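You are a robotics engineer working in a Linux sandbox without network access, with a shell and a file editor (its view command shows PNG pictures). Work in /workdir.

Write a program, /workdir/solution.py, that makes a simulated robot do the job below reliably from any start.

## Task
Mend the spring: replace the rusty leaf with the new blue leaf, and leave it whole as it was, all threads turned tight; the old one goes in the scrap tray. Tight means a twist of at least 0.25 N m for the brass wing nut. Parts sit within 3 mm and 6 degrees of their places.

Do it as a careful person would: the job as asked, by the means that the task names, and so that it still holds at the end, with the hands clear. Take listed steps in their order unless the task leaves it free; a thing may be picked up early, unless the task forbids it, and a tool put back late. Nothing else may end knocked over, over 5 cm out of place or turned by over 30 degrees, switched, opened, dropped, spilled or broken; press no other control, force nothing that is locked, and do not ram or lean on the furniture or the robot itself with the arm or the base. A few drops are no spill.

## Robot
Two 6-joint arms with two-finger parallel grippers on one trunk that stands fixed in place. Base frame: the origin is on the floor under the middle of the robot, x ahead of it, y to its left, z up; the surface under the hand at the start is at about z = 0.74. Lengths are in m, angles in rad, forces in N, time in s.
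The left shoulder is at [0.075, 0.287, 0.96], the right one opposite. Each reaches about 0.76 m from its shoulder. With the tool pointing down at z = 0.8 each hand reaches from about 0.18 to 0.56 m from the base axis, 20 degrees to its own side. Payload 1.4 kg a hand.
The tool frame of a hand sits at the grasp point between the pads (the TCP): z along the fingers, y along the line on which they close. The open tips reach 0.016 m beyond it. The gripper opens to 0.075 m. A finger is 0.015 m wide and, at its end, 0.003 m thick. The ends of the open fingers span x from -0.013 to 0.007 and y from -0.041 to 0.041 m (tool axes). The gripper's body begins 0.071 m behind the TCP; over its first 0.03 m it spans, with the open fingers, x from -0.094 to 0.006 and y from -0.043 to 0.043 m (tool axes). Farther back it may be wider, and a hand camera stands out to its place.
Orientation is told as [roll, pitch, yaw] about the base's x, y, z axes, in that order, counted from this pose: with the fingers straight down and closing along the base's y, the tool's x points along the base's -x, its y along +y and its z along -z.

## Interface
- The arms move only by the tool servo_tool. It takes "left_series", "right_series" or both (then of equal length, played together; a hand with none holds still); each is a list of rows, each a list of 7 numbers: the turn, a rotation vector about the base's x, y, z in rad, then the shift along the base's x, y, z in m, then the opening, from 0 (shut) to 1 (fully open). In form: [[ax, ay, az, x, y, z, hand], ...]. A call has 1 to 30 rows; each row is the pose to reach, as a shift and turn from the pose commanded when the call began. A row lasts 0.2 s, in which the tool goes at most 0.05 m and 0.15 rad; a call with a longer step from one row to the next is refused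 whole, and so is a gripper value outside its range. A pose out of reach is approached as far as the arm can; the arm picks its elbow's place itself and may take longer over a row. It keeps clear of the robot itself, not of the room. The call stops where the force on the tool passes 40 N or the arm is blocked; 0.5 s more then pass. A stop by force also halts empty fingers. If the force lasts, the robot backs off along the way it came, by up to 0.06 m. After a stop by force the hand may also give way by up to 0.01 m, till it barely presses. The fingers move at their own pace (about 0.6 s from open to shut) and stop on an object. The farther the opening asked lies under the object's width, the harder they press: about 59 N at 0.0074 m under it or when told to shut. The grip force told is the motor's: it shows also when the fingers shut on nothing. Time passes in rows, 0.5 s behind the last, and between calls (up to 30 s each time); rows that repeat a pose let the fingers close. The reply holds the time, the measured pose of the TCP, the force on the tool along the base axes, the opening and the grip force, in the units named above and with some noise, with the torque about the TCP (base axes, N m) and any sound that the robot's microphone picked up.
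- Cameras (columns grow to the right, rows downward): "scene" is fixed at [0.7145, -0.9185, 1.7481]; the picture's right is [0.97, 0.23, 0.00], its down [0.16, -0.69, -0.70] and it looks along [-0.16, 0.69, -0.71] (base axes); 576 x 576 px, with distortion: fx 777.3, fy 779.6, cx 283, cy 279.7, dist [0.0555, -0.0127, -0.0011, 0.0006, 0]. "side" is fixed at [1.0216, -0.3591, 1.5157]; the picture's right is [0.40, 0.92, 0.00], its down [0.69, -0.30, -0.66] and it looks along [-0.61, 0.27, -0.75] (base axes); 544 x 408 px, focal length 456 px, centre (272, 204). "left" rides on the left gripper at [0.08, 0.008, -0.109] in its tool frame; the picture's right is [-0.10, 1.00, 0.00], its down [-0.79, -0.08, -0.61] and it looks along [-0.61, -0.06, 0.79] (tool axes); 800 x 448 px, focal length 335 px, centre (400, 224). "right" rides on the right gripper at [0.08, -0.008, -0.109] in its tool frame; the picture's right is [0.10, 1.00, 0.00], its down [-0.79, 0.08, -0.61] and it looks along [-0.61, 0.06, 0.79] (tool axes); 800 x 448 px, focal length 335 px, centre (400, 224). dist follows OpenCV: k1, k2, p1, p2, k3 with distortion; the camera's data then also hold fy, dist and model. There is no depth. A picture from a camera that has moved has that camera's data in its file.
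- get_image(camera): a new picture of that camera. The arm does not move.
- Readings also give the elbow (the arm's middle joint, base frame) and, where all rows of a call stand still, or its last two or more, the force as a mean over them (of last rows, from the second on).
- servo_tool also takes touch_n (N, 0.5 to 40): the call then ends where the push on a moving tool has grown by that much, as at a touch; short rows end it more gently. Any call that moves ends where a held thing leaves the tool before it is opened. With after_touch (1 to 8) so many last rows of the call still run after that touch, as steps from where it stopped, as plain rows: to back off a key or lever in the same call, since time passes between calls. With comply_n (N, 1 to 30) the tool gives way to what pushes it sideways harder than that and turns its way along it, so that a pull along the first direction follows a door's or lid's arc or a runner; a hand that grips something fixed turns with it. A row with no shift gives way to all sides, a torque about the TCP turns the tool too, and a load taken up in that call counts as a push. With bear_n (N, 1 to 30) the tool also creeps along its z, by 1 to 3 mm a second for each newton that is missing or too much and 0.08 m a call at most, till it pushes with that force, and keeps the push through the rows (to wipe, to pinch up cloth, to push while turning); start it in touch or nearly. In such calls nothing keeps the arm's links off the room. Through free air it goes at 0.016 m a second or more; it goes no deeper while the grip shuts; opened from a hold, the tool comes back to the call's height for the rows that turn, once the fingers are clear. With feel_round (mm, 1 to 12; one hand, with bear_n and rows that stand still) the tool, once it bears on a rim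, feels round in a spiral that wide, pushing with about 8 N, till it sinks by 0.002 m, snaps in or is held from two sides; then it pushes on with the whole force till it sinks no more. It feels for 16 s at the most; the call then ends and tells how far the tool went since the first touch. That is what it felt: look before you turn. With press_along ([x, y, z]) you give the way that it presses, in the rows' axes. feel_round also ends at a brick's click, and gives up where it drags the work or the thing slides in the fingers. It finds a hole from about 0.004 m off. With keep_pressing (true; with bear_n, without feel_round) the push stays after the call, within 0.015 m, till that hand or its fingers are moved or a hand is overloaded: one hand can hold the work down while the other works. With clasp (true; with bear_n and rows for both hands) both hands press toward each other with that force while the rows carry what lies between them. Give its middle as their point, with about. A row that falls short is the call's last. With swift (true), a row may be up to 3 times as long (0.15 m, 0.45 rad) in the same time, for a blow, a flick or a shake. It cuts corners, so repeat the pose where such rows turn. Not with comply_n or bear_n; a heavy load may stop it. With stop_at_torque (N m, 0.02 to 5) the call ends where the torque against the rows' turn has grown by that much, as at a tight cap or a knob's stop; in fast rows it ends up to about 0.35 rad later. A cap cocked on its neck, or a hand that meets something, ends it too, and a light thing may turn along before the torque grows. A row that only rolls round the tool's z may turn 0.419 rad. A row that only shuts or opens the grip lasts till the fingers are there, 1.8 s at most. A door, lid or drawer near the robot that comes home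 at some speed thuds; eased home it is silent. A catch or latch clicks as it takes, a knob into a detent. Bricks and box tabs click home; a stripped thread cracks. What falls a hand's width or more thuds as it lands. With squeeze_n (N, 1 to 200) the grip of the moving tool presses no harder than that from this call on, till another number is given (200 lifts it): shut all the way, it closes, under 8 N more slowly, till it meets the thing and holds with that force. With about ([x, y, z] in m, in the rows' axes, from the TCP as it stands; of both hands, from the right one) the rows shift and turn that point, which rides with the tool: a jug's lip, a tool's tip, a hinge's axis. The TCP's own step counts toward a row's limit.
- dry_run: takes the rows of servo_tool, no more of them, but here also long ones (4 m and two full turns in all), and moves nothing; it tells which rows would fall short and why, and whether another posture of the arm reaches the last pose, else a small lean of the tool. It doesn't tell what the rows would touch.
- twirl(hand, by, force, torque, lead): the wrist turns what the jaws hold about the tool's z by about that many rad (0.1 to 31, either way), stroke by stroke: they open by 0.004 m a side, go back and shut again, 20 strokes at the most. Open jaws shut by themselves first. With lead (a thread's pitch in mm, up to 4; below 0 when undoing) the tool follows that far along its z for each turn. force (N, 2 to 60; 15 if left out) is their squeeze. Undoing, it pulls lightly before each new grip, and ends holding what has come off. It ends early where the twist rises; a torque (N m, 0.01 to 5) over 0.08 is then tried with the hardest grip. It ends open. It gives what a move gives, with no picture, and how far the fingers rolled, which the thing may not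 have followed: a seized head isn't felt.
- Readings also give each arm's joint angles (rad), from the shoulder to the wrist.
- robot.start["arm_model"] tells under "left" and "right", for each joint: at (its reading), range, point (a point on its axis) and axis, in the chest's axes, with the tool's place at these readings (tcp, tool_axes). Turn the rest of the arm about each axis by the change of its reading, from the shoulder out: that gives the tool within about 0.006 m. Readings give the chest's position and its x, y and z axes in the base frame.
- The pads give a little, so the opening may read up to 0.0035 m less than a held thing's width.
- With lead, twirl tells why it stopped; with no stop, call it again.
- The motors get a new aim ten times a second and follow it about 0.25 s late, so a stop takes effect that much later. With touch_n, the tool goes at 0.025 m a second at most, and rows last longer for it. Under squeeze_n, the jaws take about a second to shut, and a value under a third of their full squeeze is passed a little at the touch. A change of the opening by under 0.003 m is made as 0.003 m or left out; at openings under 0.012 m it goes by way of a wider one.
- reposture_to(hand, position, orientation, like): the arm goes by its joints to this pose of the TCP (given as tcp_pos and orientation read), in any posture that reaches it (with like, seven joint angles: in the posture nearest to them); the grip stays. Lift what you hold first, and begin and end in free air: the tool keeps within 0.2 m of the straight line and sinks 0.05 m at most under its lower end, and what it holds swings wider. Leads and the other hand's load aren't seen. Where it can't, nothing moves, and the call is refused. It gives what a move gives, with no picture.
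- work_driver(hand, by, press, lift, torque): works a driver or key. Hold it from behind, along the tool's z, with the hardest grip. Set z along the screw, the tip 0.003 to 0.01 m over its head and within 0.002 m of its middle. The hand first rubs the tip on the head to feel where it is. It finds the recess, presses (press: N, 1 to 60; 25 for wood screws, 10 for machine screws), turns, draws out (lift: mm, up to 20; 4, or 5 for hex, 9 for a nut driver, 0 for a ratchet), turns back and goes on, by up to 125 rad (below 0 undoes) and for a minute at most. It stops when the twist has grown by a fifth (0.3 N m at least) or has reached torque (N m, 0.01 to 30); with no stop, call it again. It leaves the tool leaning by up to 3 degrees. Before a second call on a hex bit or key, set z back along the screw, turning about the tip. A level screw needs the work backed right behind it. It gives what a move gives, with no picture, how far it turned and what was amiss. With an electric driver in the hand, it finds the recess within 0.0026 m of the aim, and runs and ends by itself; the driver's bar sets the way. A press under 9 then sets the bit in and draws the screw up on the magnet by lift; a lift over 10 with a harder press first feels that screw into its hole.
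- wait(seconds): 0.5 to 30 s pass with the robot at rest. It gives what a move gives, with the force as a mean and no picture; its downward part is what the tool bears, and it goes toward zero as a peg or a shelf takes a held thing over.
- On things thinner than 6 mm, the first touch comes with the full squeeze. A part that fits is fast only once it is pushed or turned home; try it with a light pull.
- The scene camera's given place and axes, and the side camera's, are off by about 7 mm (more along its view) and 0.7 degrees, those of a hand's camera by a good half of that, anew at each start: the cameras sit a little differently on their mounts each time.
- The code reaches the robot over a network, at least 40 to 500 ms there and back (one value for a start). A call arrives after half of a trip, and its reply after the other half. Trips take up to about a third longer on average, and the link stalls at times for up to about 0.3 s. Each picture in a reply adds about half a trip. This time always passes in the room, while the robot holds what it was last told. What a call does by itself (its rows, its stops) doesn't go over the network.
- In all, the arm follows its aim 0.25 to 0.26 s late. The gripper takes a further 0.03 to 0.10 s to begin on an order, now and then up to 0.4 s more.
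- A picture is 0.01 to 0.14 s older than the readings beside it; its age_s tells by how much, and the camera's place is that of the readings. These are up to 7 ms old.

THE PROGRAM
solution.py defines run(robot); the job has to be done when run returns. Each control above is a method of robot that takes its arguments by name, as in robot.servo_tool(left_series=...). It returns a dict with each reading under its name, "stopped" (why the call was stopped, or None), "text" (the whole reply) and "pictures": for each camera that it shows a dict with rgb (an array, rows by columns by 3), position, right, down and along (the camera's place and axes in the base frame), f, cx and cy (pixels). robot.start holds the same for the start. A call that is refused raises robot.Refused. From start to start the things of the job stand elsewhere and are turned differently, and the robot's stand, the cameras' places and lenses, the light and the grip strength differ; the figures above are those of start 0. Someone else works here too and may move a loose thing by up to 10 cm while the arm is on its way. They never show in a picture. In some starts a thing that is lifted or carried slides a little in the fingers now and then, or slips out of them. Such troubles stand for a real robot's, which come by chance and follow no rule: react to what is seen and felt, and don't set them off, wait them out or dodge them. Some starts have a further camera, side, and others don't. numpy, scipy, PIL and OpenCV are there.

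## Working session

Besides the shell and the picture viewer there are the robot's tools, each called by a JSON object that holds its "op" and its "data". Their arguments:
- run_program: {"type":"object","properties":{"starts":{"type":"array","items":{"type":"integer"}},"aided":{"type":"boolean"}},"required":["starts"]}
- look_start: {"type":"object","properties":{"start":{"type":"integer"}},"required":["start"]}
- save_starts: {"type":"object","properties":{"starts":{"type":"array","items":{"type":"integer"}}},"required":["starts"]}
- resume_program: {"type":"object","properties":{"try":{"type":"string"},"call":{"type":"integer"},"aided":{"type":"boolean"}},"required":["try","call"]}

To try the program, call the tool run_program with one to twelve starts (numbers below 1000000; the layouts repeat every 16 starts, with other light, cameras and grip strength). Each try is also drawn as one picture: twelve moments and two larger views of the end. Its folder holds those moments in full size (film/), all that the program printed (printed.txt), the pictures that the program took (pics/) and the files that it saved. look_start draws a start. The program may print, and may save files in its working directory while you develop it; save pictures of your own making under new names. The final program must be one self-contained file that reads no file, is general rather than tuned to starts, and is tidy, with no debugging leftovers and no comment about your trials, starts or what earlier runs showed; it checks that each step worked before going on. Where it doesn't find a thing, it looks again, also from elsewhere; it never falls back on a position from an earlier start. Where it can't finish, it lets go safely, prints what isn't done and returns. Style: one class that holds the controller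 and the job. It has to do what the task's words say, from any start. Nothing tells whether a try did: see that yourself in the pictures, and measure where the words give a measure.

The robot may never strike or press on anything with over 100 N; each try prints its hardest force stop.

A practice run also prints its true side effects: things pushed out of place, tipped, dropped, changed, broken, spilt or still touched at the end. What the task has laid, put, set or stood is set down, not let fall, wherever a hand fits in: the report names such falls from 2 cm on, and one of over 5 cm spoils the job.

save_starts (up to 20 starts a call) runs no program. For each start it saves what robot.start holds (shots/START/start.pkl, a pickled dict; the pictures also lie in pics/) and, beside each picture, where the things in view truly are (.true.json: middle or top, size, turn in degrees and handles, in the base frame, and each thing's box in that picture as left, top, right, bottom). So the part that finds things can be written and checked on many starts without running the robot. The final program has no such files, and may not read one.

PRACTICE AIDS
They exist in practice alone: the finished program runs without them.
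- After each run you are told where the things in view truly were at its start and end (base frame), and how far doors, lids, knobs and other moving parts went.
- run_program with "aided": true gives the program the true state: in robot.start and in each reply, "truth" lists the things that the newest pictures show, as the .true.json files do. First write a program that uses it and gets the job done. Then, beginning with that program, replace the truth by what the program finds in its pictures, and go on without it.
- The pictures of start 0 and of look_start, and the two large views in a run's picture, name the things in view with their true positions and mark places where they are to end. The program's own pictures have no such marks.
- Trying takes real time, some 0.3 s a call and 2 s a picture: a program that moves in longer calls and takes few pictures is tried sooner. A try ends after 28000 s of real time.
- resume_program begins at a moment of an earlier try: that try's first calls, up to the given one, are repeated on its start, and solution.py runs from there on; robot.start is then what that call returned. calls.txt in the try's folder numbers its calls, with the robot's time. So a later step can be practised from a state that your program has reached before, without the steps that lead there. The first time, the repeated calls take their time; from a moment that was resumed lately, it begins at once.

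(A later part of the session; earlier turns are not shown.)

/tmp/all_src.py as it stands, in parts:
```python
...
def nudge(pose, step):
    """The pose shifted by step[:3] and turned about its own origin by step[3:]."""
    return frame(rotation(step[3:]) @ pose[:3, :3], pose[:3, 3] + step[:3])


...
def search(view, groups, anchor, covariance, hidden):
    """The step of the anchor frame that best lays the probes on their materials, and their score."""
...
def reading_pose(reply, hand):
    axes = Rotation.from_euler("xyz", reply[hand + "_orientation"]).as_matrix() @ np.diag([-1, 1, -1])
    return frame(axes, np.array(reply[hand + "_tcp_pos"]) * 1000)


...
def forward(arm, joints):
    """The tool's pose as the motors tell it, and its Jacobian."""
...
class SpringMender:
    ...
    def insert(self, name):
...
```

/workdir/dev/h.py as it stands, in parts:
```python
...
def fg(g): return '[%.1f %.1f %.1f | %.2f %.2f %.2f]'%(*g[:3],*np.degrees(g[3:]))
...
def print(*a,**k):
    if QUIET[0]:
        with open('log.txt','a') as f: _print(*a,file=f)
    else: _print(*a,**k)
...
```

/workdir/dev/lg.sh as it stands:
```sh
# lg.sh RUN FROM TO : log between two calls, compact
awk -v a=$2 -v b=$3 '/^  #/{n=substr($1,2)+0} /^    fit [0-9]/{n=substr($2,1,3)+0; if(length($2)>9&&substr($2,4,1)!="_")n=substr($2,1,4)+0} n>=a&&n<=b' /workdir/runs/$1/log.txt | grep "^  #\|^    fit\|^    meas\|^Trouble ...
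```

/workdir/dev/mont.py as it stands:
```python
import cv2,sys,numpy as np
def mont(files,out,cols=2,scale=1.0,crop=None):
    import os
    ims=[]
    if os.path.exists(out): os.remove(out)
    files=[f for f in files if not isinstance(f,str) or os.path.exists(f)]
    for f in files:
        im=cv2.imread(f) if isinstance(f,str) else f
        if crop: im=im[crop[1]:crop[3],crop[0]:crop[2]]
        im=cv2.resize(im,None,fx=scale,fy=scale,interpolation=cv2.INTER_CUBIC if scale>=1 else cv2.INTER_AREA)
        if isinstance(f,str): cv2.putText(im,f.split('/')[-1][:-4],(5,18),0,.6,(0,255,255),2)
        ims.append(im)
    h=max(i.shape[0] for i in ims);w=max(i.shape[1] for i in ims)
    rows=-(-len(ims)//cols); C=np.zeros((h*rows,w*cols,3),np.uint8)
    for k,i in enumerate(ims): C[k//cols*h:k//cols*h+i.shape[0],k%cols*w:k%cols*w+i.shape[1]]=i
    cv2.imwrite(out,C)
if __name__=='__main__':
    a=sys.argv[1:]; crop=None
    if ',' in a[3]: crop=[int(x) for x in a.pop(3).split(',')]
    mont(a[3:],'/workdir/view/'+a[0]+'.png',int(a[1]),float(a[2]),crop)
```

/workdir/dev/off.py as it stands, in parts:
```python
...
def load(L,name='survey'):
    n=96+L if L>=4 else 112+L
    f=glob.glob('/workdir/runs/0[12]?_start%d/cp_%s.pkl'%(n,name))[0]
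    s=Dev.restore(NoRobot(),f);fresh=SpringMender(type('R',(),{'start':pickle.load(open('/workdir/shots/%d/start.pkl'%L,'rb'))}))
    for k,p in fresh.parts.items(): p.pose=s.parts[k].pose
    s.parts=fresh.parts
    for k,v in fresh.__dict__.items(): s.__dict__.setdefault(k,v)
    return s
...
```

```bash
cd /workdir; sh dev/lg.sh 044_start414 911 945 130 | cut -c1-110 | head -14; cat > /tmp/t.py <<'P'
import sys; sys.path.insert(0,'dev')
from off import *
for f in sorted(glob.glob('runs/044_start414/cp_*.pkl'),key=lambda f:pickle.load(open(f,'rb'))[0]):
    n,d=pickle.load(open(f,'rb'));a=d['arms']['right']
    if n>200: print(n,'aim-j',((a.aim-a.joints)*1e3).round(),'cmd-j',((a.command-a.joints)*1e3).round(),'sag',(a.sag*1e3).round(),'lead',(a.lead*1e3).round(),a.joints)
P
python3 /tmp/t.py
```

```text
#911 r -> (302 -23 89) off [1.3 1.5 13.3] F [-2 -3 0] w 31.0 
#912 r -> (302 -23 89) off [0.9 1.2 11.6] F [-2 -3 1] w 31.0 
fit 913_right stand n 130 s0.73 a0.72 [0.1 0.3 0.5 | 0.68 0.25 0.49]
fit 913_right right pin n 130 s0.93 a0.76 [0.6 -1.1 -0.2 | 0.06 -0.00 -0.04]
meas right pin 0.71 (302.6 -23.8 6.8 | 0.1 -0.0 -44.3) 
#914 r -> (302 -25 43) off [2.2 0.7 9.3] F [-0 1 1] w 31.0 
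#915 r -> (302 -25 43) off [0.5 -0.1 2.6] F [-2 -4 0] w 31.0 
fit 916_right stand n 371 s0.79 a0.45 [-0.3 -0.1 -0.2 | -0.45 0.77 -0.01]
fit 916_right right pin n 115 s0.93 a0.83 [0.5 0.4 -0.3 | -0.20 0.00 -0.00]
meas right pin 0.78 (303.3 -23.9 6.7 | -0.2 0.0 -44.3) 
#917 r -> (303 -25 19) off [1.8 3.2 9.1] F [-3 -6 1] w 31.0 
#918 r -> (303 -25 19) off [1.4 3.7 4.5] F [-3 -5 1] w 31.0 
#919 r -> (303 -25 19) off [-0.8 -2.0 -3.0] F [ 2 4 -0] w 31.0 
#920 r -> (303 -25 19) off [-1.2 -1.3 -3.3] F [-1 -3 -0] w 31.0 
214 aim-j [-2.  6. -9. 10. -0. -2.] cmd-j [ -3.  -9. -16.  15.  -5.  -0.] sag [ 1. -4. -1. -1. -1.  2.] lead [ -2. -11.  -6.   5.  -3.  -1.] [ 0.8   0.41  1.92  0.66  1.12 -1.22]
238 aim-j [-0.  3. -5.  7.  1.  1.] cmd-j [ -2.  -8. -12.   6.  -6.  -1.] sag [ 0. -0. -2. -5. -1.  1.] lead [ -2. -10.  -8.   9.  -4.  -3.] [0.28 0.8  1.43 0.7  1.93 0.98]
392 aim-j [ 4.  9. -2.  5.  4. -3.] cmd-j [ 0. -1.  1.  6. -2. -7.] sag [ 0.  0. -2. -3. -1.  0.] lead [-3. -8.  7. 12. -5. -8.] [-0.29 -0.08  1.82  1.39  1.55 -0.24]
536 aim-j [ 4. 11. -4.  4.  5. -1.] cmd-j [ 1.  1. -1.  5. -1. -5.] sag [ 0.  0. -2. -3. -1.  0.] lead [-3. -8.  7. 12. -5. -8.] [-0.29 -0.09  1.82  1.39  1.55 -0.24]
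624 aim-j [ 4. 11. -4.  4.  5. -1.] cmd-j [ 1.  1. -1.  5. -1. -5.] sag [ 0.  0. -2. -3. -1.  0.] lead [-3. -8.  7. 12. -5. -8.] [-0.29 -0.09  1.82  1.39  1.55 -0.24]
663 aim-j [ 4. 11. -4.  4.  5. -1.] cmd-j [ 1.  1. -1.  5. -1. -5.] sag [ 0.  0. -2. -3. -1.  0.] lead [-3. -8.  7. 12. -5. -8.] [-0.29 -0.09  1.82  1.39  1.55 -0.24]
814 aim-j [ 4. 11. -4.  3.  7.  2.] cmd-j [ 1.  1. -1.  4.  1. -2.] sag [ 0.  0. -2. -3. -1.  0.] lead [-3. -8.  7. 12. -5. -8.] [-0.29 -0.09  1.82  1.39  1.54 -0.24]
867 aim-j [ -9. -30.  32. -36. -20.  -1.] cmd-j [-11. -59.  50. -44. -21.  -7.] sag [  0. -25.  18. -20.   0.  -1.] lead [-10. -31.  27. -16. -19.  -6.] [-0.28 -0.05  1.77  1.44  1.57 -0.24]
875 aim-j [   2. -147.  343. -234.    6.    1.] cmd-j [   4. -195.  361. -254.   11.   -1.] sag [  1. -31.  24. -26.   4.  -2.] lead [  1. -17.  -6.   5.   2.  -0.] [0.27 1.27 0.41 0.97 1.72 0.25]
884 aim-j [   1.  -68.  197. -154.    4.    5.] cmd-j [   8. -127.  227. -187.   18.   -1.] sag [  2. -42.  36. -38.   8.  -1.] lead [  5. -17.  -6.   5.   6.  -4.] [0.28 1.16 0.61 0.85 1.72 0.24]
891 aim-j [  -1.  -77.  242. -165.    0.   -1.] cmd-j [   1. -142.  278. -204.    9.   -5.] sag [  2. -48.  42. -44.   8.  -1.] lead [  1. -17.  -6.   5.   0.  -3.] [0.28 1.19 0.52 0.89 1.72 0.25]
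901 aim-j [   1. -148.  317. -221.   10.    1.] cmd-j [   5. -191.  353. -260.   18.    1.] sag [  2. -48.  42. -44.   8.  -1.] lead [ 2.  5. -6.  5.  0.  1.] [0.28 1.22 0.36 1.06 1.71 0.25]
906 aim-j [  -0. -107.  190. -118.   -1.   -1.] cmd-j [  4. -38.  36. -39.   9.  -3.] sag [  2. -48.  42. -44.   8.  -1.] lead [ 3. 10. -6.  5.  1. -2.] [0.28 1.22 0.35 1.05 1.72 0.24]
961 aim-j [  4.  -6.  28. -10.  -1.   1.] cmd-j [  6. -14.  25.  -5.  14.  -5.] sag [ 6.  1. -3. -2.  8. -1.] lead [ -0. -15.  26.  -2.   6.  -4.] [-0.29 -0.07  1.78  1.41  1.55 -0.24]
962 aim-j [ 4. -5. 27. -9. -3. -1.] cmd-j [  5. -13.  24.  -4.  12.  -7.] sag [ 6.  1. -3. -2.  8. -1.] lead [ -0. -15.  26.  -2.   6.  -4.] [-0.29 -0.07  1.78  1.41  1.56 -0.24]
```

```bash
cd /workdir; sh dev/lg.sh 044_start414 814 866 130 | grep "^#[0-9]* r\|right\|Trouble" | cut -c1-110 | head -40; python3 - <<'P'
import pickle,sys
sys.path.insert(0,'dev')
from off import *
L=pickle.load(open('runs/044_start414/log.pkl','rb'))[0]
for n,name,k,r in L:
    if 814<=n<=877 and 'right_series' in k:
        t=[l for l in r['text'].split('\n') if not l.startswith(('left_','right_','time','chest'))]
        print(n,len(k['right_series']),np.round(r['right_joint angles'],2),np.round(r['right_tcp_pos'],3),np.round(k['right_series'][-1][3:6],3),' | '.join(x[:150] for x in t if 'allow a turn' not in x))
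P
```

```text
#816 r -> (56 -156 89) off [1.8 1.4 0.4] F [-0 0 2] w 30.7 
fit 817_right stand n 1000 s0.89 a0.61 [1.6 -1.1 -0.7 | -0.07 0.30 0.22]
fit 817_right left pin n 121 s0.95 a0.79 [2.1 1.0 0.0 | 0.22 -0.02 3.98]
#818 r -> (56 -154 43) off [-2.2 0.8 -0.5] F [-1 -2 0] w 30.7 
fit 819_right stand n 773 s0.88 a0.71 [-2.0 2.7 0.7 | -0.50 -0.38 0.57]
fit 819_right left pin n 123 s0.94 a0.79 [-2.5 -2.6 -0.1 | 0.34 -0.02 0.08]
#820 r -> (58 -157 19) off [0.2 0.5 0.8] F [-1 -0 2] w 30.7 
#821 open right 0 -> 13.0 f 50
#822 r -> (58 -156 54) off [0.8 -0.7 -3.0] F [ 0 1 -3] w 13.0 
#823 r -> (-108 -105 97) off [-0.3 -1.6 -1.0] F [-0 -0 0] w 13.0 
#824 r -> (-108 -96 97) off [1.5 -1.5 -2.1] F [ 0 -4 -0] w 13.0 
#825 r -> (-108 -96 97) off [0.1 -0.2 -2.0] F [ 1 -3 0] w 13.0 
fit 826_right stand n 1458 s0.87 a0.69 [1.1 0.7 0.8 | -0.43 -0.20 -0.03]
fit 826_right left pin n 78 s0.91 a0.83 [0.0 -0.2 -1.1 | -0.10 -0.04 0.55]
#827 r -> (-108 -92 98) off [-0.7 -0.7 -0.3] F [ 1 -3 1] w 13.0 
#828 r -> (-108 -91 98) off [0.7 -0.6 -1.0] F [ 0 -3 -0] w 13.0 
#829 r -> (-108 -90 98) off [0.7 -1.5 -1.1] F [ 1 -4 1] w 13.0 
#830 r -> (-108 -90 98) off [0.7 -0.4 -0.3] F [ 0 -2 -1] w 13.0 
#831 r -> (-108 -89 98) off [-0.7 0.1 -1.1] F [ 1 -3 0] w 13.0 
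#832 r -> (-108 -87 98) off [0.1 -0.6 -0.4] F [ 0 -2 -1] w 13.0 
#833 r -> (-109 -87 98) off [-0.1 -0.6 0.3] F [ 1 -4 -1] w 13.0 
#834 r -> (-107 -86 98) off [-0.2 -0.1 -0.3] F [ 1 -4 -0] w 13.0 
#835 r -> (-108 -84 97) off [0.9 -0.2 0.1] F [ 0 -2 0] w 13.0 
#836 r -> (-108 -83 99) off [0.8 -1.5 -1.5] F [ 0 -4 -0] w 13.0 
#837 r -> (-107 -83 97) off [0.1 -0.4 -0.1] F [ 1 -5 -1] w 13.0 
#838 r -> (-109 -82 97) off [-0.3 -1.2 -0.1] F [ 1 -5 -1] w 13.0 
#839 r -> (-107 -82 99) off [0.7 -1.2 -1.2] F [-1 -0 -2] w 13.0 
#840 r -> (-108 -82 96) off [-0.1 -0.4 0.7] F [-0 1 0] w 13.0 
#841 r -> (-108 -82 97) off [-0.3 0.3 -0.4] F [-0 1 0] w 13.0 
fit 842_right stand n 1549 s0.88 a0.66 [0.5 0.3 0.3 | -0.09 -0.03 -0.06]
fit 842_right left pin n 60 s0.88 a0.90 [0.1 -0.3 -0.9 | -2.66 0.01 -0.14]
#843 r -> (-108 -74 98) off [1.6 -1.4 -1.1] F [ 1 -5 -1] w 13.0 
#844 r -> (-108 -69 98) off [0.4 -1.5 -0.9] F [ 0 -5 -1] w 13.0 
#845 r -> (-108 -63 98) off [0.3 -2.3 -1.1] F [ 1 -6 -1] w 13.0 
#846 r -> (-108 -59 98) off [0.3 -2.6 -0.9] F [ 2 -5 -1] w 13.0 
#847 r -> (-108 -54 98) off [0.7 -1.0 -1.0] F [ 1 -5 -1] w 13.0 
#848 r -> (-108 -53 98) off [-0.1 -1.3 -1.1] F [ 2 -7 -1] w 13.0 
#849 r -> (-108 -53 98) off [0.2 -1.1 -0.6] F [-0 -2 -3] w 13.0 
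#850 r -> (-108 -53 98) off [0.6 0.1 -1.1] F [ 1 -4 -2] w 13.0 
#851 r -> (-108 -50 98) off [0.4 -2.1 -1.1] F [ 1 -4 -0] w 13.0 
816 23 [ 0.51  0.59  0.    1.68  0.92  1.03 -1.57] [ 0.37 -0.07  0.83] [ 0.11  0.3  -0.18] 
818 4 [ 0.52  0.72  0.    1.68  0.85  1.03 -1.64] [ 0.37 -0.07  0.78] [ 0.    0.   -0.04] 
820 4 [ 0.52  0.77  0.    1.69  0.79  1.03 -1.66] [ 0.37 -0.07  0.76] [-0.   -0.01 -0.03] 
821 1 [ 0.52  0.77  0.    1.69  0.79  1.03 -1.67] [ 0.37 -0.07  0.76] [0. 0. 0.] 
822 9 [ 0.51  0.7   0.    1.66  0.9   1.03 -1.68] [ 0.37 -0.07  0.79] [0.   0.   0.04] 
823 18 [1.05 0.5  0.   1.84 0.32 1.7  0.26] [0.29 0.07 0.83] [-0.09  0.14  0.03] 
824 4 [1.04 0.53 0.   1.79 0.34 1.7  0.25] [0.29 0.08 0.83] [0.01 0.01 0.  ] 
825 4 [1.04 0.54 0.   1.78 0.34 1.7  0.25] [0.29 0.08 0.83] [-0.  0.  0.] 
827 4 [1.04 0.55 0.   1.76 0.36 1.7  0.26] [0.3  0.08 0.83] [0.01 0.   0.  ] 
828 4 [1.04 0.55 0.   1.75 0.37 1.7  0.26] [0.3  0.08 0.83] [ 0. -0. -0.] 
829 4 [1.04 0.55 0.   1.75 0.37 1.7  0.26] [0.3  0.08 0.83] [-0.  0. -0.] 
830 4 [1.04 0.55 0.   1.74 0.37 1.7  0.26] [0.3  0.09 0.83] [0. 0. 0.] 
831 4 [1.04 0.56 0.   1.73 0.38 1.69 0.25] [0.3  0.09 0.83] [0. 0. 0.] 
832 4 [1.03 0.56 0.   1.73 0.37 1.7  0.25] [0.3  0.09 0.83] [ 0. -0.  0.] 
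833 4 [1.04 0.56 0.   1.72 0.38 1.7  0.26] [0.3  0.09 0.83] [-0.  0.  0.] 
834 4 [1.03 0.57 0.   1.71 0.39 1.7  0.25] [0.3  0.09 0.83] [ 0. -0. -0.] 
835 4 [1.03 0.57 0.   1.71 0.39 1.7  0.25] [0.3  0.09 0.83] [ 0.  0. -0.] 
836 4 [1.03 0.57 0.   1.71 0.39 1.7  0.25] [0.3  0.09 0.83] [-0.  0.  0.] 
837 4 [1.03 0.58 0.   1.7  0.39 1.7  0.25] [0.3  0.09 0.83] [0. 0. 0.] 
838 4 [1.04 0.58 0.   1.7  0.39 1.7  0.25] [0.3  0.09 0.83] [-0.  0. -0.] 
839 4 [1.03 0.58 0.   1.7  0.39 1.69 0.25] [0.31 0.09 0.83] [ 0.   -0.    0.01] 
840 4 [1.03 0.58 0.   1.7  0.38 1.69 0.25] [0.31 0.09 0.83] [-0.   -0.   -0.01] 
841 4 [1.03 0.58 0.   1.7  0.38 1.69 0.25] [0.31 0.09 0.83] [-0. -0. -0.] 
843 4 [1.03 0.6  0.   1.67 0.39 1.7  0.25] [0.31 0.1  0.83] [0.01 0.   0.  ] 
844 4 [1.02 0.62 0.   1.62 0.42 1.69 0.25] [0.31 0.1  0.83] [ 0.    0.01 -0.  ] 
845 4 [1.02 0.64 0.   1.6  0.44 1.7  0.24] [0.32 0.1  0.83] [0.01 0.   0.  ] 
846 4 [1.02 0.66 0.   1.57 0.44 1.7  0.24] [0.32 0.11 0.83] [0. 0. 0.] 
847 4 [1.02 0.67 0.   1.54 0.45 1.69 0.24] [0.33 0.11 0.83] [0. 0. 0.] 
848 4 [1.02 0.68 0.   1.53 0.46 1.69 0.24] [0.33 0.11 0.83] [0. 0. 0.] 
849 4 [1.02 0.68 0.   1.53 0.46 1.69 0.24] [0.33 0.11 0.83] [0.   0.   0.01] 
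850 4 [1.02 0.68 0.   1.53 0.45 1.69 0.23] [0.33 0.11 0.83] [-0. -0.  0.] 
851 4 [1.02 0.69 0.   1.52 0.46 1.69 0.24] [0.33 0.11 0.83] [-0.   -0.   -0.01] 
852 4 [1.02 0.69 0.   1.51 0.47 1.69 0.24] [0.33 0.11 0.83] [0. 0. 0.] 
853 4 [1.01 0.7  0.   1.5  0.47 1.69 0.24] [0.33 0.11 0.83] [0. 0. 0.] 
854 4 [1.01 0.7  0.   1.49 0.47 1.68 0.23] [0.33 0.12 0.83] [0. 0. 0.] 
855 4 [1.01 0.7  0.   1.49 0.47 1.69 0.24] [0.33 0.12 0.83] [-0.  0. -0.] 
856 4 [1.01 0.71 0.   1.48 0.48 1.68 0.23] [0.33 0.12 0.83] [ 0. -0.  0.] 
857 4 [1.01 0.72 0.   1.47 0.48 1.69 0.23] [0.33 0.12 0.83] [0. 0. 0.] 
858 4 [1.01 0.73 0.   1.45 0.48 1.69 0.23] [0.33 0.12 0.83] [0. 0. 0.] 
859 4 [1.   0.72 0.   1.45 0.48 1.68 0.23] [0.34 0.12 0.83] [0.02 0.02 0.03] 
860 4 [1.01 0.7  0.   1.51 0.41 1.69 0.23] [0.34 0.12 0.83] [-0.02 -0.01 -0.02] 
861 1 [1.01 0.71 0.   1.51 0.42 1.69 0.23] [0.34 0.12 0.83] [0. 0. 0.] right hand out of reach, approached as far as the arm can: row 1 (row 1: the arm can't take that pose from this posture; short by 0.0 m and 0.07 rad)
862 5 [1.01 0.71 0.   1.34 0.65 1.68 0.23] [0.33 0.12 0.87] [-0.01 -0.01  0.03] 
863 4 [1.   0.7  0.   1.33 0.66 1.68 0.23] [0.34 0.12 0.87] [ 0. -0.  0.] 
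864 4 [1.01 0.69 0.   1.34 0.65 1.68 0.23] [0.34 0.12 0.87] [-0.  0.  0.] 
865 29 [-0.28 -0.04  0.    1.77  1.44  1.57 -0.24] [ 0.26 -0.37  1.01] [-0.08 -0.49  0.13] 
869 23 [0.27 1.12 0.   0.73 0.78 1.7  0.25] [ 0.63 -0.15  0.83] [ 0.37  0.21 -0.18] 
871 4 [0.28 1.16 0.   0.84 0.63 1.71 0.25] [ 0.63 -0.15  0.79] [ 0.    0.   -0.04] 
872 4 [0.28 1.16 0.   0.83 0.63 1.73 0.25] [ 0.64 -0.15  0.79] [0.   0.   0.01] 
873 4 [0.28 1.15 0.   0.83 0.62 1.72 0.25] [ 0.64 -0.15  0.8 ] [ 0.   -0.    0.01] 
875 5 [0.27 1.26 0.   0.41 0.96 1.72 0.25] [ 0.64 -0.15  0.84] [0.   0.   0.05] 
876 4 [0.28 1.09 0.   0.77 0.73 1.72 0.25] [ 0.64 -0.15  0.84] [-0.01 -0.   -0.03] 
877 4 [0.28 1.1  0.   0.77 0.75 1.72 0.25] [ 0.63 -0.15  0.84] [0.   0.   0.01] 
```

```bash
cd /workdir; python3 - <<'P'
import pickle,sys,re
sys.path.insert(0,'dev')
from off import *
for f in sorted(glob.glob('runs/0[2-4]*/log.pkl')):
    try: L=pickle.load(open(f,'rb'))[0]
    except Exception as e: continue
    for n,name,k,r in L:
        if "from this posture" in r['text'] or 'at its end' in r['text']:
            h='left' if 'left_series' in k else 'right'
            print(f[5:17],n,len(k[h+'_series']),np.round(r[h+'_joint angles'],2),re.search(r'arm can: (.*)',r['text'])[1][:150])
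L=pickle.load(open('runs/044_start414/log.pkl','rb'))[0]
for n,name,k,r in L:
    if 858<=n<=863: print(n,np.round(k['right_series'][-1],3),r['right_tcp_pos'],r['right_orientation'],r['right_force'],r['right_moment'])
P
sh dev/lg.sh 044_start414 857 866 130 | cut -c1-110; grep "#8[56][0-9] " runs/044_start414/log.txt | tail -9 | cut -c1-140
```

```text
032_start208 706 5 [0.96 1.17 0.   0.4  1.52 1.76 1.49] row 1 (row 1: joint 4 at its end (1 is at the shoulder); short by 0.013 m and 0.035 rad)
032_start208 759 1 [0.9  0.67 0.   1.57 0.38 1.62 0.12] row 1 (row 1: the arm can't take that pose from this posture; short by 0.0 m and 0.052 rad)
032_start208 916 1 [0.9  0.66 0.   1.55 0.42 1.6  0.09] row 1 (row 1: the arm can't take that pose from this posture; short by 0.0 m and 0.052 rad)
033_start211 243 30 [ 0.36 -0.06  0.    1.9   1.52  1.76 -0.67] row 5 (row 5: joint 4 at its end (1 is at the shoulder); short by 0.006 m and 0.105 rad)
033_start211 245 5 [ 0.36 -0.07  0.    1.9   1.53  1.76 -0.67] row 1 (row 1: joint 4 at its end (1 is at the shoulder); short by 0.008 m and 0.017 rad)
033_start219 548 1 [0.48 0.54 0.   1.74 0.67 2.09 1.2 ] row 1 (row 1: the arm can't take that pose from this posture; short by 0.0 m and 0.052 rad)
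040_start318 593 1 [ 0.54  0.7   0.    1.55  0.35  1.43 -0.19] row 1 (row 1: the arm can't take that pose from this posture; short by 0.0 m and 0.07 rad)
044_start414 861 1 [1.01 0.71 0.   1.51 0.42 1.69 0.23] row 1 (row 1: the arm can't take that pose from this posture; short by 0.0 m and 0.07 rad)
044_start414 906 5 [0.28 1.23 0.   0.33 1.05 1.72 0.24] row 2 (row 2: the arm can't take that pose from this posture; short by 0.007 m and 0.035 rad)
858 [ 0.   -0.01  0.    0.    0.    0.    0.  ] [0.3345, 0.1213, 0.8336] [0.002, -0.491, 0.752] [-1.9, -4.4, -1.0] [0.03, 0.03, 0.0]
859 [ 0.1  -0.07 -0.02  0.02  0.02  0.03  0.  ] [0.3375, 0.1222, 0.8346] [0.016, -0.497, 0.742] [-3.3, -1.3, -4.4] [-0.14, 0.2, 0.02]
860 [-0.05  0.03  0.02 -0.02 -0.01 -0.02  0.  ] [0.3367, 0.1222, 0.8322] [0.014, -0.529, 0.743] [2.3, 3.2, -1.9] [-0.04, 0.1, 0.02]
861 [0.   0.   0.   0.   0.   0.   0.41] [0.3359, 0.1213, 0.8314] [0.014, -0.522, 0.746] [0.4, 0.0, 0.0] [-0.02, 0.02, 0.01]
862 [-0.04  0.04  0.01 -0.01 -0.01  0.03  0.41] [0.3343, 0.1209, 0.8671] [0.0, -0.459, 0.757] [-0.8, 0.0, -2.3] [-0.01, -0.03, -0.02]
863 [ 0.01 -0.01 -0.01  0.   -0.    0.    0.41] [0.3354, 0.1197, 0.869] [0.005, -0.457, 0.754] [3.3, 4.3, -0.1] [-0.04, 0.01, -0.04]
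#857 r -> (-108 -42 97) off [0.3 -1.9 -0.1] F [ 1 -5 -0] w 13.0 
#858 r -> (-108 -41 99) off [-0.1 0.4 -2.1] F [ 2 -4 -1] w 13.0 
#859 r -> (-108 -41 98) off [1.1 3.2 -0.1] F [-1 -3 -4] w 13.0 
#860 r -> (-108 -41 96) off [0.5 2.8 -0.3] F [-1 4 -2] w 13.0 
#861 open right 31 -> 31.0 f 0
#862 r -> (-107 -40 130) off [-1.0 -0.3 0.4] F [-1 -1 -2] w 31.0 
#863 r -> (-107 -40 130) off [0.7 -0.3 2.3] F [-1 5 -0] w 31.0 
#864 r -> (-107 -40 130) off [-0.7 0.9 6.6] F [-2 5 0] w 31.0 
#865 r -> (196 -441 268) off [0.6 -1.1 2.2] F [2 1 1] w 31.0 
#866 l -> (-133 -30 145) off [-2.7 -1.3 1.5] F [1 0 2] w 59.3 
  #860 t1704 r -> (-108 -41 96) off [0.5 2.8 -0.3 | 0.26 0.30 -0.12] F [-1.  4. -2.] M [-0.1   0.04  0.02] w 13.0  
  #861 open right 31 -> 31.0 f 0
  #862 t1708 r -> (-107 -40 130) off [-1.0 -0.3 0.4 | -3.67 -0.64 0.20] F [-1. -1. -2.] M [ 0.01 -0.03 -0.02] w 31.0  
  #863 t1709 r -> (-107 -40 130) off [0.7 -0.3 2.3 | -3.78 -0.39 0.17] F [-1.  5. -0.] M [-0.04 -0.02 -0.04] w 31.0  
  #864 t1711 r -> (-107 -40 130) off [-0.7 0.9 6.6 | -2.74 -0.19 -0.21] F [-2.  5.  0.] M [-0.04 -0.04  0.04] w 31.0  
  #865 t1718 r -> (196 -441 268) off [0.6 -1.1 2.2 | -1.93 1.16 0.40] F [2. 1. 1.] M [-0.04 -0.02 -0.03] w 31.0  
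  #866 t1721 l -> (-133 -30 145) off [-2.7 -1.3 1.5 | -0.22 0.20 0.12] F [1. 0. 2.] M [ 0.    0.04 -0.01] w 59.3  
  #868 t1726 l -> (-310 85 265) off [-4.1 -1.2 1.0 | 0.32 0.63 -0.23] F [ 1. -1. -1.] M [0.06 0.03 0.06] w 59.3  
  #869 t1732 r -> (302 -25 88) off [0.8 1.3 11.1 | -1.09 1.61 0.09] F [2. 4. 2.] M [-0.08  0.11  0.03] w 31.0  
```

```bash
cd /workdir; cat > /tmp/t.py <<'P'
import sys; sys.path.insert(0,'dev')
from off import *
for run in sorted(glob.glob('runs/044_*'))+['runs/040_start318','runs/033_start219']:
    out=[]
    for k in (1,2,4,5,6,7,9,10,11,12,13):
        try: n,d=pickle.load(open(run+'/cp_%d.pkl'%k,'rb'))
        except Exception: continue
        out.append('/'.join('%d'%(np.abs(a.sag).max()*1e3) for a in d['arms'].values()))
    print(run[5:],' '.join(out))
# command minus measured orientation at each release
for run in sorted(glob.glob('runs/044_*'))[:4]:
    L=pickle.load(open(run+'/log.pkl','rb'))[0];out=[]
    for i,(n,name,k,r) in enumerate(L):
        if name!='servo_tool': continue
        h='left' if 'left_series' in k else 'right'
        p=L[i-1][3]
        if len(k[h+'_series'])==1 and k[h+'_series'][0][6]>0.1 and h+'_grasp_force' in p and p[h+'_grasp_force']>30:
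            g=gap(reading_pose(p,h),reading_pose(r,h));out.append('%.1f/%.1f'%(norm(g[:3]),np.degrees(norm(g[3:]))))
    print(run[5:],' '.join(out[:45]))
P
python3 /tmp/t.py
```

```text
044_start405 1/0 3/0 1/4 2/3 4/3 7/3 4/3 3/3 4/3 5/6 4/6
044_start406 2/1 3/1 3/1 3/1 4/1 3/3 2/4 6/4 3/7 1/6 2/6
044_start410 1/1 1/5 3/11 4/13 6/13 7/11 8/14 1/14 3/14 2/16 2/16
044_start411 0/0 3/0 2/0 1/0 2/0 3/0 3/0 3/0 3/0 4/0 6/0
044_start412 2/0 2/0 1/1 3/2 5/2 13/2 6/2 5/2 4/2 4/8 5/8
044_start413 2/1 5/1 5/5 1/5
044_start414 1/1 1/1 1/4 7/3 2/3 2/4 13/2 7/2 4/25 3/8 2/8
044_start415 1/1 1/1 1/2 2/2 1/2 5/3 6/3 3/3 2/8 3/6 1/6
040_start318 2/1 2/1 2/2 2/2 2/2 2/5 5/3 6/3 5/7 4/10 5/10
033_start219 0/1 1/1 3/1 3/1 4/1 2/1 3/1 4/1 7/1 8/1 13/1
044_start405 4.3/1.2 2.4/0.5 2.1/0.6 2.1/0.6 2.7/0.9 3.4/1.1 3.9/1.3 3.4/1.2 2.8/0.9 2.4/0.9 1.8/0.7 2.6/0.7 1.7/0.4 2.0/0.6 2.7/0.8 2.6/0.5 1.3/0.2 3.0/0.7 2.0/0.2 2.6/0.2 1.9/0.6 1.5/0.0 0.6/0.2 1.7/0.5 1.4/0.3 0.9/0.3 2.0/0.8 1.8/0.6 2.0/0.5 2.3/0.8 1.5/0.5 0.7/0.6 0.2/0.4 7.5/2.4 10.2/2.5
044_start406 0.6/0.2 0.2/0.0 1.6/0.3 1.9/0.5 2.8/0.9 2.6/0.8 2.8/0.9 2.2/1.1 1.7/0.5 3.4/1.2 3.8/0.6 2.5/1.0 3.3/0.5 2.8/0.6 3.1/0.9 1.9/0.3 1.1/0.1 0.9/0.3 1.8/0.5 1.7/0.2 3.3/0.1 1.4/0.1 1.0/0.2 1.1/0.2 1.1/0.3 0.3/0.3 0.9/0.1 0.9/0.1 1.0/0.1 2.3/0.3 2.5/0.9 1.8/0.5 1.1/0.1 0.1/0.1 11.9/2.7 7.0/1.8
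044_start410 1.0/0.2 0.3/0.2 0.4/0.3 1.9/0.3 2.2/0.7 2.4/0.8 1.2/0.4 2.0/0.7 2.7/1.1 3.0/0.9 2.1/1.0 4.3/0.9 2.2/0.9 2.7/0.9 2.7/0.4 1.7/0.1 4.3/1.3 3.0/0.3 0.6/0.2 2.4/0.0 3.9/1.1 5.3/1.0 2.0/0.5 3.5/0.1 9.3/2.4 3.1/0.3 1.3/0.3 2.7/0.2 0.3/0.0 0.2/0.1 1.7/0.1 2.1/0.5 3.5/0.5 3.6/0.3 1.8/0.4 0.8/0.1 3.2/0.6 3.6/0.2 0.6/0.2 2.1/0.4 3.7/0.3 0.1/0.0 1.9/0.5 2.7/0.4 1.2/0.3
044_start411 0.8/0.2 0.4/0.1 1.0/0.2 0.5/0.1 1.8/0.7 0.9/0.2 2.2/0.5 0.4/0.2 0.3/0.2 0.3/0.1 1.6/0.7 1.5/0.4 0.4/0.0 1.9/1.1 1.5/0.6 0.4/0.2 0.6/0.2 0.8/0.1 1.0/0.1 0.7/0.1 0.5/0.1 0.3/0.3 0.2/0.0 0.6/0.3 2.1/0.5 0.1/0.0 0.6/0.5 0.5/0.3 1.1/0.6 0.2/0.1 3.0/0.3 0.4/0.1 1.4/0.5 12.1/3.4 10.7/2.9
```

```bash
cd /workdir; cat > /tmp/t.py <<'P'
import sys; sys.path.insert(0,'dev')
from off import *
A=[];B=[];N=[]
for f in sorted(glob.glob('runs/044_*/cp_*.pkl')):
    n,d=pickle.load(open(f,'rb'))
    for h,a in d['arms'].items():
        if a.held: continue
        r=d['reply'];w=np.r_[r[h+'_force'],np.array(r[h+'_moment'])*1000]
        A.append(a.command-a.joints);B.append(-w@forward(a,a.joints)[1]/JOINT_STIFFNESS);N.append((f[14:],h[0],n))
A=np.array(A)*1e3;B=np.array(B)*1e3
ok=np.abs(A-B).max(1)<25
print(len(A),ok.sum(),'sd A',A[ok].std(0),'sd B',B[ok].std(0),'mean d',(A-B)[ok].mean(0),'sd d',(A-B)[ok].std(0))
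print('slope',[round(np.polyfit(B[ok,i],A[ok,i],1)[0],2) for i in range(6)])
for i in np.flatnonzero(~ok)[:14]: print(N[i],A[i].round(),B[i].round())
P
python3 /tmp/t.py
```

```text
246 211 sd A [5.88 9.85 7.41 5.65 4.45 5.6 ] sd B [ 2.33  5.04  4.98  9.77 10.28  4.02] mean d [-1.63 -2.25 -2.77 -0.74 -0.52 -2.2 ] sd d [ 6.13  7.48  7.47 11.1  11.08  6.57]
slope [np.float64(0.22), np.float64(1.31), np.float64(0.48), np.float64(0.02), np.float64(0.01), np.float64(0.14)]
('405/cp_1.pkl', 'r', 13) [-1. -3.  0. -2.  0. -4.] [-2.  0.  7. 24. 13. -3.]
('405/cp_10.pkl', 'l', 386) [  0. -13.  -2.  -2.  -4.  -7.] [ -0. -11. -20. -44.  -2.   8.]
('405/cp_11.pkl', 'l', 424) [-2. 12. -8.  1.  0. -8.] [ -3.  -3. -12. -34.  17.  -9.]
('405/cp_13.pkl', 'r', 466) [-7. -9. -1.  7. -1. -7.] [-2.  0. 10. 36. 10. -0.]
('406/cp_1.pkl', 'l', 13) [  0. -10.  -4.  -7.   3. -13.] [  3.  -2.   4.  20. -15.   2.]
('406/cp_13.pkl', 'l', 561) [-11. -14.  15.   2.   0. -12.] [-5.  3. 14. 40. 29. -8.]
('410/cp_1.pkl', 'r', 13) [-10.  -8.   3.  -2.  -6. -12.] [-0.  1. 10. 32. -1.  3.]
('410/cp_11.pkl', 'l', 1021) [-2. 12. -8.  2. -6. -3.] [ -0.  -3.  -9. -29.  -1.  -8.]
('410/cp_12.pkl', 'l', 1072) [ 1. 12.  4.  1. -4.  1.] [-3. 19. 18. 31. 11. -0.]
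('410/cp_12.pkl', 'r', 1072) [-24.  16.  -5.  -0.  -5. -17.] [-4. -0.  8. 30. 28. -5.]
('410/cp_13.pkl', 'r', 1073) [-24.  17.  -6.   0.  -5. -17.] [-4.  1.  7. 20. 29. -9.]
('410/cp_7.pkl', 'r', 358) [-12. -17.   6. -15.  -9.  -9.] [  3.  -4.   8.  38.  -3. -10.]
('410/cp_8.pkl', 'l', 393) [  2. -12. -17.  16.   5.   7.] [ -0.  -6.  -6. -10.   4.   2.]
('410/cp_9.pkl', 'r', 427) [-23.  18. -12.   2. -16. -22.] [-3.  0.  5. 15. 11. -3.]
```

```bash
cd /workdir; cat > /tmp/t.py <<'P'
import sys,re; sys.path.insert(0,'dev')
from off import *
for f in sorted(glob.glob('runs/0[3-4]*/log.pkl')):
    try: L=pickle.load(open(f,'rb'))[0]
    except Exception as e: continue
    for h in HANDS:
        C=None;res=[];tag=None
        def flush():
            if tag and len(res)>=12 and tag[1]!='stop': print(f[5:17],h[0],tag,len(res),fg(np.median(res[:60],0)))
        for n,name,k,r in L:
            if h+'_series' not in k: continue
            P=reading_pose(r,h)
            m=re.search(r'out of reach.*?\(row \d+: ([^;)]*).*?short by (\S+) m and (\S+)',r['text'])
            if m or r['stopped']:
                flush();C=P;res=[];tag=(n,m[1][-12:]+' '+m[2]+' '+m[3] if m else 'stop');continue
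            if C is None: continue
            row=np.array(k[h+'_series'][-1]);C=nudge(C,np.r_[row[3:6]*1000,row[:3]])
            if r[h+'_grasp_force']<10: res.append(gap(P,C))
        flush()
P
python3 /tmp/t.py
```

```text
032_start208 r (759, 'this posture 0.0 0.052') 14 [-12.2 -9.0 -5.6 | 0.27 -0.41 0.09]
032_start208 r (916, 'this posture 0.0 0.052') 24 [-10.9 -8.5 -7.6 | 0.14 -0.07 0.19]
033_start211 l (245, 'the shoulder 0.008 0.017') 15 [0.8 0.7 -0.9 | 0.51 -0.34 0.19]
033_start218 r (18, "robot's body 0.004 0.0") 15 [3.8 2.9 8.6 | 0.83 -0.69 -0.13]
044_start410 r (90, "robot's body 0.003 0.0") 35 [-1.4 0.4 1.7 | -0.10 0.07 0.02]
044_start414 r (861, 'this posture 0.0 0.07') 33 [-7.7 -9.5 -11.7 | -0.02 -0.42 0.08]
044_start414 r (906, 'this posture 0.007 0.035') 16 [-6.3 -0.9 -21.7 | -0.78 3.03 0.09]
```

```bash
cd /workdir; grep -n "stopped" runs/044_start405/log.txt | grep -v torque | cut -c1-260 | head -5; n=$(grep "stopped" runs/044_start405/log.txt | grep -v torque | grep -o "#[0-9]*" | head -1 | tr -d '#'); sh dev/lg.sh 044_start405 $((n-8)) $((n+5)) 130
```

```text
=== step 0 look the bench over
fit gripper n 538 s0.00 a0.81 [0.2 -0.7 0.2 | -0.42 0.07 0.43]
fit gripper n 559 s0.00 a0.80 [-0.2 -0.1 0.1 | 0.04 0.10 0.03]
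fit 000 stand n 729 s0.80 a0.84 [15.5 -15.8 2.5 | -0.12 -0.29 -4.20]
fit 000_right stand n 894 s0.88 a0.86 [5.0 0.1 -2.8 | 1.18 -2.85 3.54]
#1 r -> (257 -426 261) off [0.6 -0.8 0.1] F [2 1 1] w 75.0 
#2 l -> (-70 -20 210) off [-0.8 0.2 -3.1] F [-3 -1 -1] w 75.0 
fit 003 stand n 872 s0.88 a0.89 [0.7 0.6 -0.6 | 0.11 -0.21 0.01]
#4 l -> (-185 30 250) off [-0.6 -0.6 0.3] F [ 3 -0 0] w 75.0 
fit 005 stand n 591 s0.86 a0.77 [-2.2 0.3 1.9 | 0.23 0.65 0.08]
```

```bash
cd /workdir; python3 - <<'P'
import pickle,numpy as np,glob
for f in sorted(glob.glob('runs/044_*/log.pkl')):
    L=pickle.load(open(f,'rb'))[0]
    for n,name,k,r in L:
        if r.get('stopped') and 'torque' not in r['stopped'][:80] and 'left the tool' not in r['stopped']: print(f[5:17],n,r['stopped'][:200])
    F=[(round(float(np.linalg.norm(r[h+'_force'])),1),n) for n,name,k,r in L for h in ('left','right') if h+'_force' in r]
    print(f[5:17],sorted(F)[-3:])
P
grep -c . runs/044_start405/calls.txt; grep -i "stop" runs/044_start405/calls.txt | cut -c1-220 | tail -4
```

```text
044_start405 39 stopped in row 1 (left hand): the force on the tool passed its limit at 40 N (the readings are from after the stop); the commanded pose is now the measured one
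044_start405 [(17.0, 137), (17.0, 155), (19.7, 126)]
044_start406 [(12.0, 414), (12.7, 164), (16.4, 144)]
044_start410 [(12.5, 160), (13.6, 224), (14.4, 207)]
044_start411 [(17.9, 162), (19.0, 139), (22.3, 126)]
044_start412 [(15.8, 130), (15.9, 139), (16.5, 112)]
044_start413 [(16.1, 317), (16.3, 318), (16.6, 316)]
044_start414 [(14.9, 876), (15.5, 138), (16.4, 117)]
044_start415 [(11.9, 165), (12.6, 231), (13.8, 142)]
466
```

```bash
cd /workdir; sh dev/lg.sh 044_start405 30 46 150;  python3 dev/mont.py a 2 0.45 runs/044_start405/ov_03[2-9]_left.jpg runs/044_start405/ov_04[0-3]_left.jpg
```

```text
#30 l -> (-108 -41 95) off [0.1 0.5 0.1] F [-0 0 1] w 30.8 
#31 open left 0 -> 12.8 f 56
#32 l -> (-108 -105 94) off [-0.2 0.3 -1.0] F [-5 2 -0] w 12.8 
#33 l -> (-83 -157 44) off [-1.6 -0.0 -0.9] F [ 2 -1 0] w 12.8 
fit 034 stand n 0 s0.00 a0.00 [0.0 0.0 0.0 | 0.00 0.00 0.00]
fit 034 left pin n 74 s0.86 a0.76 [0.1 0.0 -0.5 | -2.44 -0.25 0.05]
meas left pin 0.65 (-86.0 -156.0 30.8 | -2.7 -0.3 -134.8) in hand (6.8 -0.1 10.2 | 152.4 0.2 -90.2)
#35 l -> (-83 -157 37) off [-1.6 0.6 -1.4] F [0 0 1] w 12.8 
#36 l -> (-83 -157 29) off [-1.1 -0.0 -1.0] F [-2 0 2] w 12.8 
#37 l -> (-83 -157 22) off [-0.6 0.6 -0.2] F [-0 -1 2] w 12.8 
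#38 l -> (-83 -157 17) off [0.2 -0.1 3.5] F [-2 1 6] w 12.8 
#39 open left 31 -> 30.8 f 0
#40 l -> (-84 -157 54) off [1.4 0.1 1.9] F [ 2 0 -2] w 30.8 
fit 041 stand n 0 s0.79 a0.00 [11.5 1.5 2.9 | -0.23 -0.55 -0.16]
fit 041 left pin n 127 s0.94 a0.83 [-0.1 1.9 0.1 | 0.10 -0.01 0.85]
meas left pin 0.77 (-82.4 -157.4 7.1 | 0.1 -0.0 -134.2) 
=== step 3 take out the right pin
#42 l -> (-264 91 261) off [-0.6 0.7 -0.4] F [ 1 -0 -1] w 30.8 
#43 r -> (108 -41 119) off [-3.3 0.1 -1.8] F [ 0 -2 1] w 31.2 
fit 044_right stand n 1691 s0.86 a0.70 [0.5 6.5 4.5 | 0.35 -0.53 -0.09]
fit 044_right right pin n 65 s0.98 a0.98 [0.0 0.6 0.0 | -0.15 0.98 -0.15]
meas right pin 0.97 (108.0 -40.6 82.5 | 1.7 1.0 -0.1) 
#45 r -> (108 -41 95) off [-1.1 -1.2 -1.6] F [-2 -5 0] w 31.2 
#46 r -> (108 -41 95) off [1.6 2.1 -0.4] F [ 0 4 -1] w 31.2 
```

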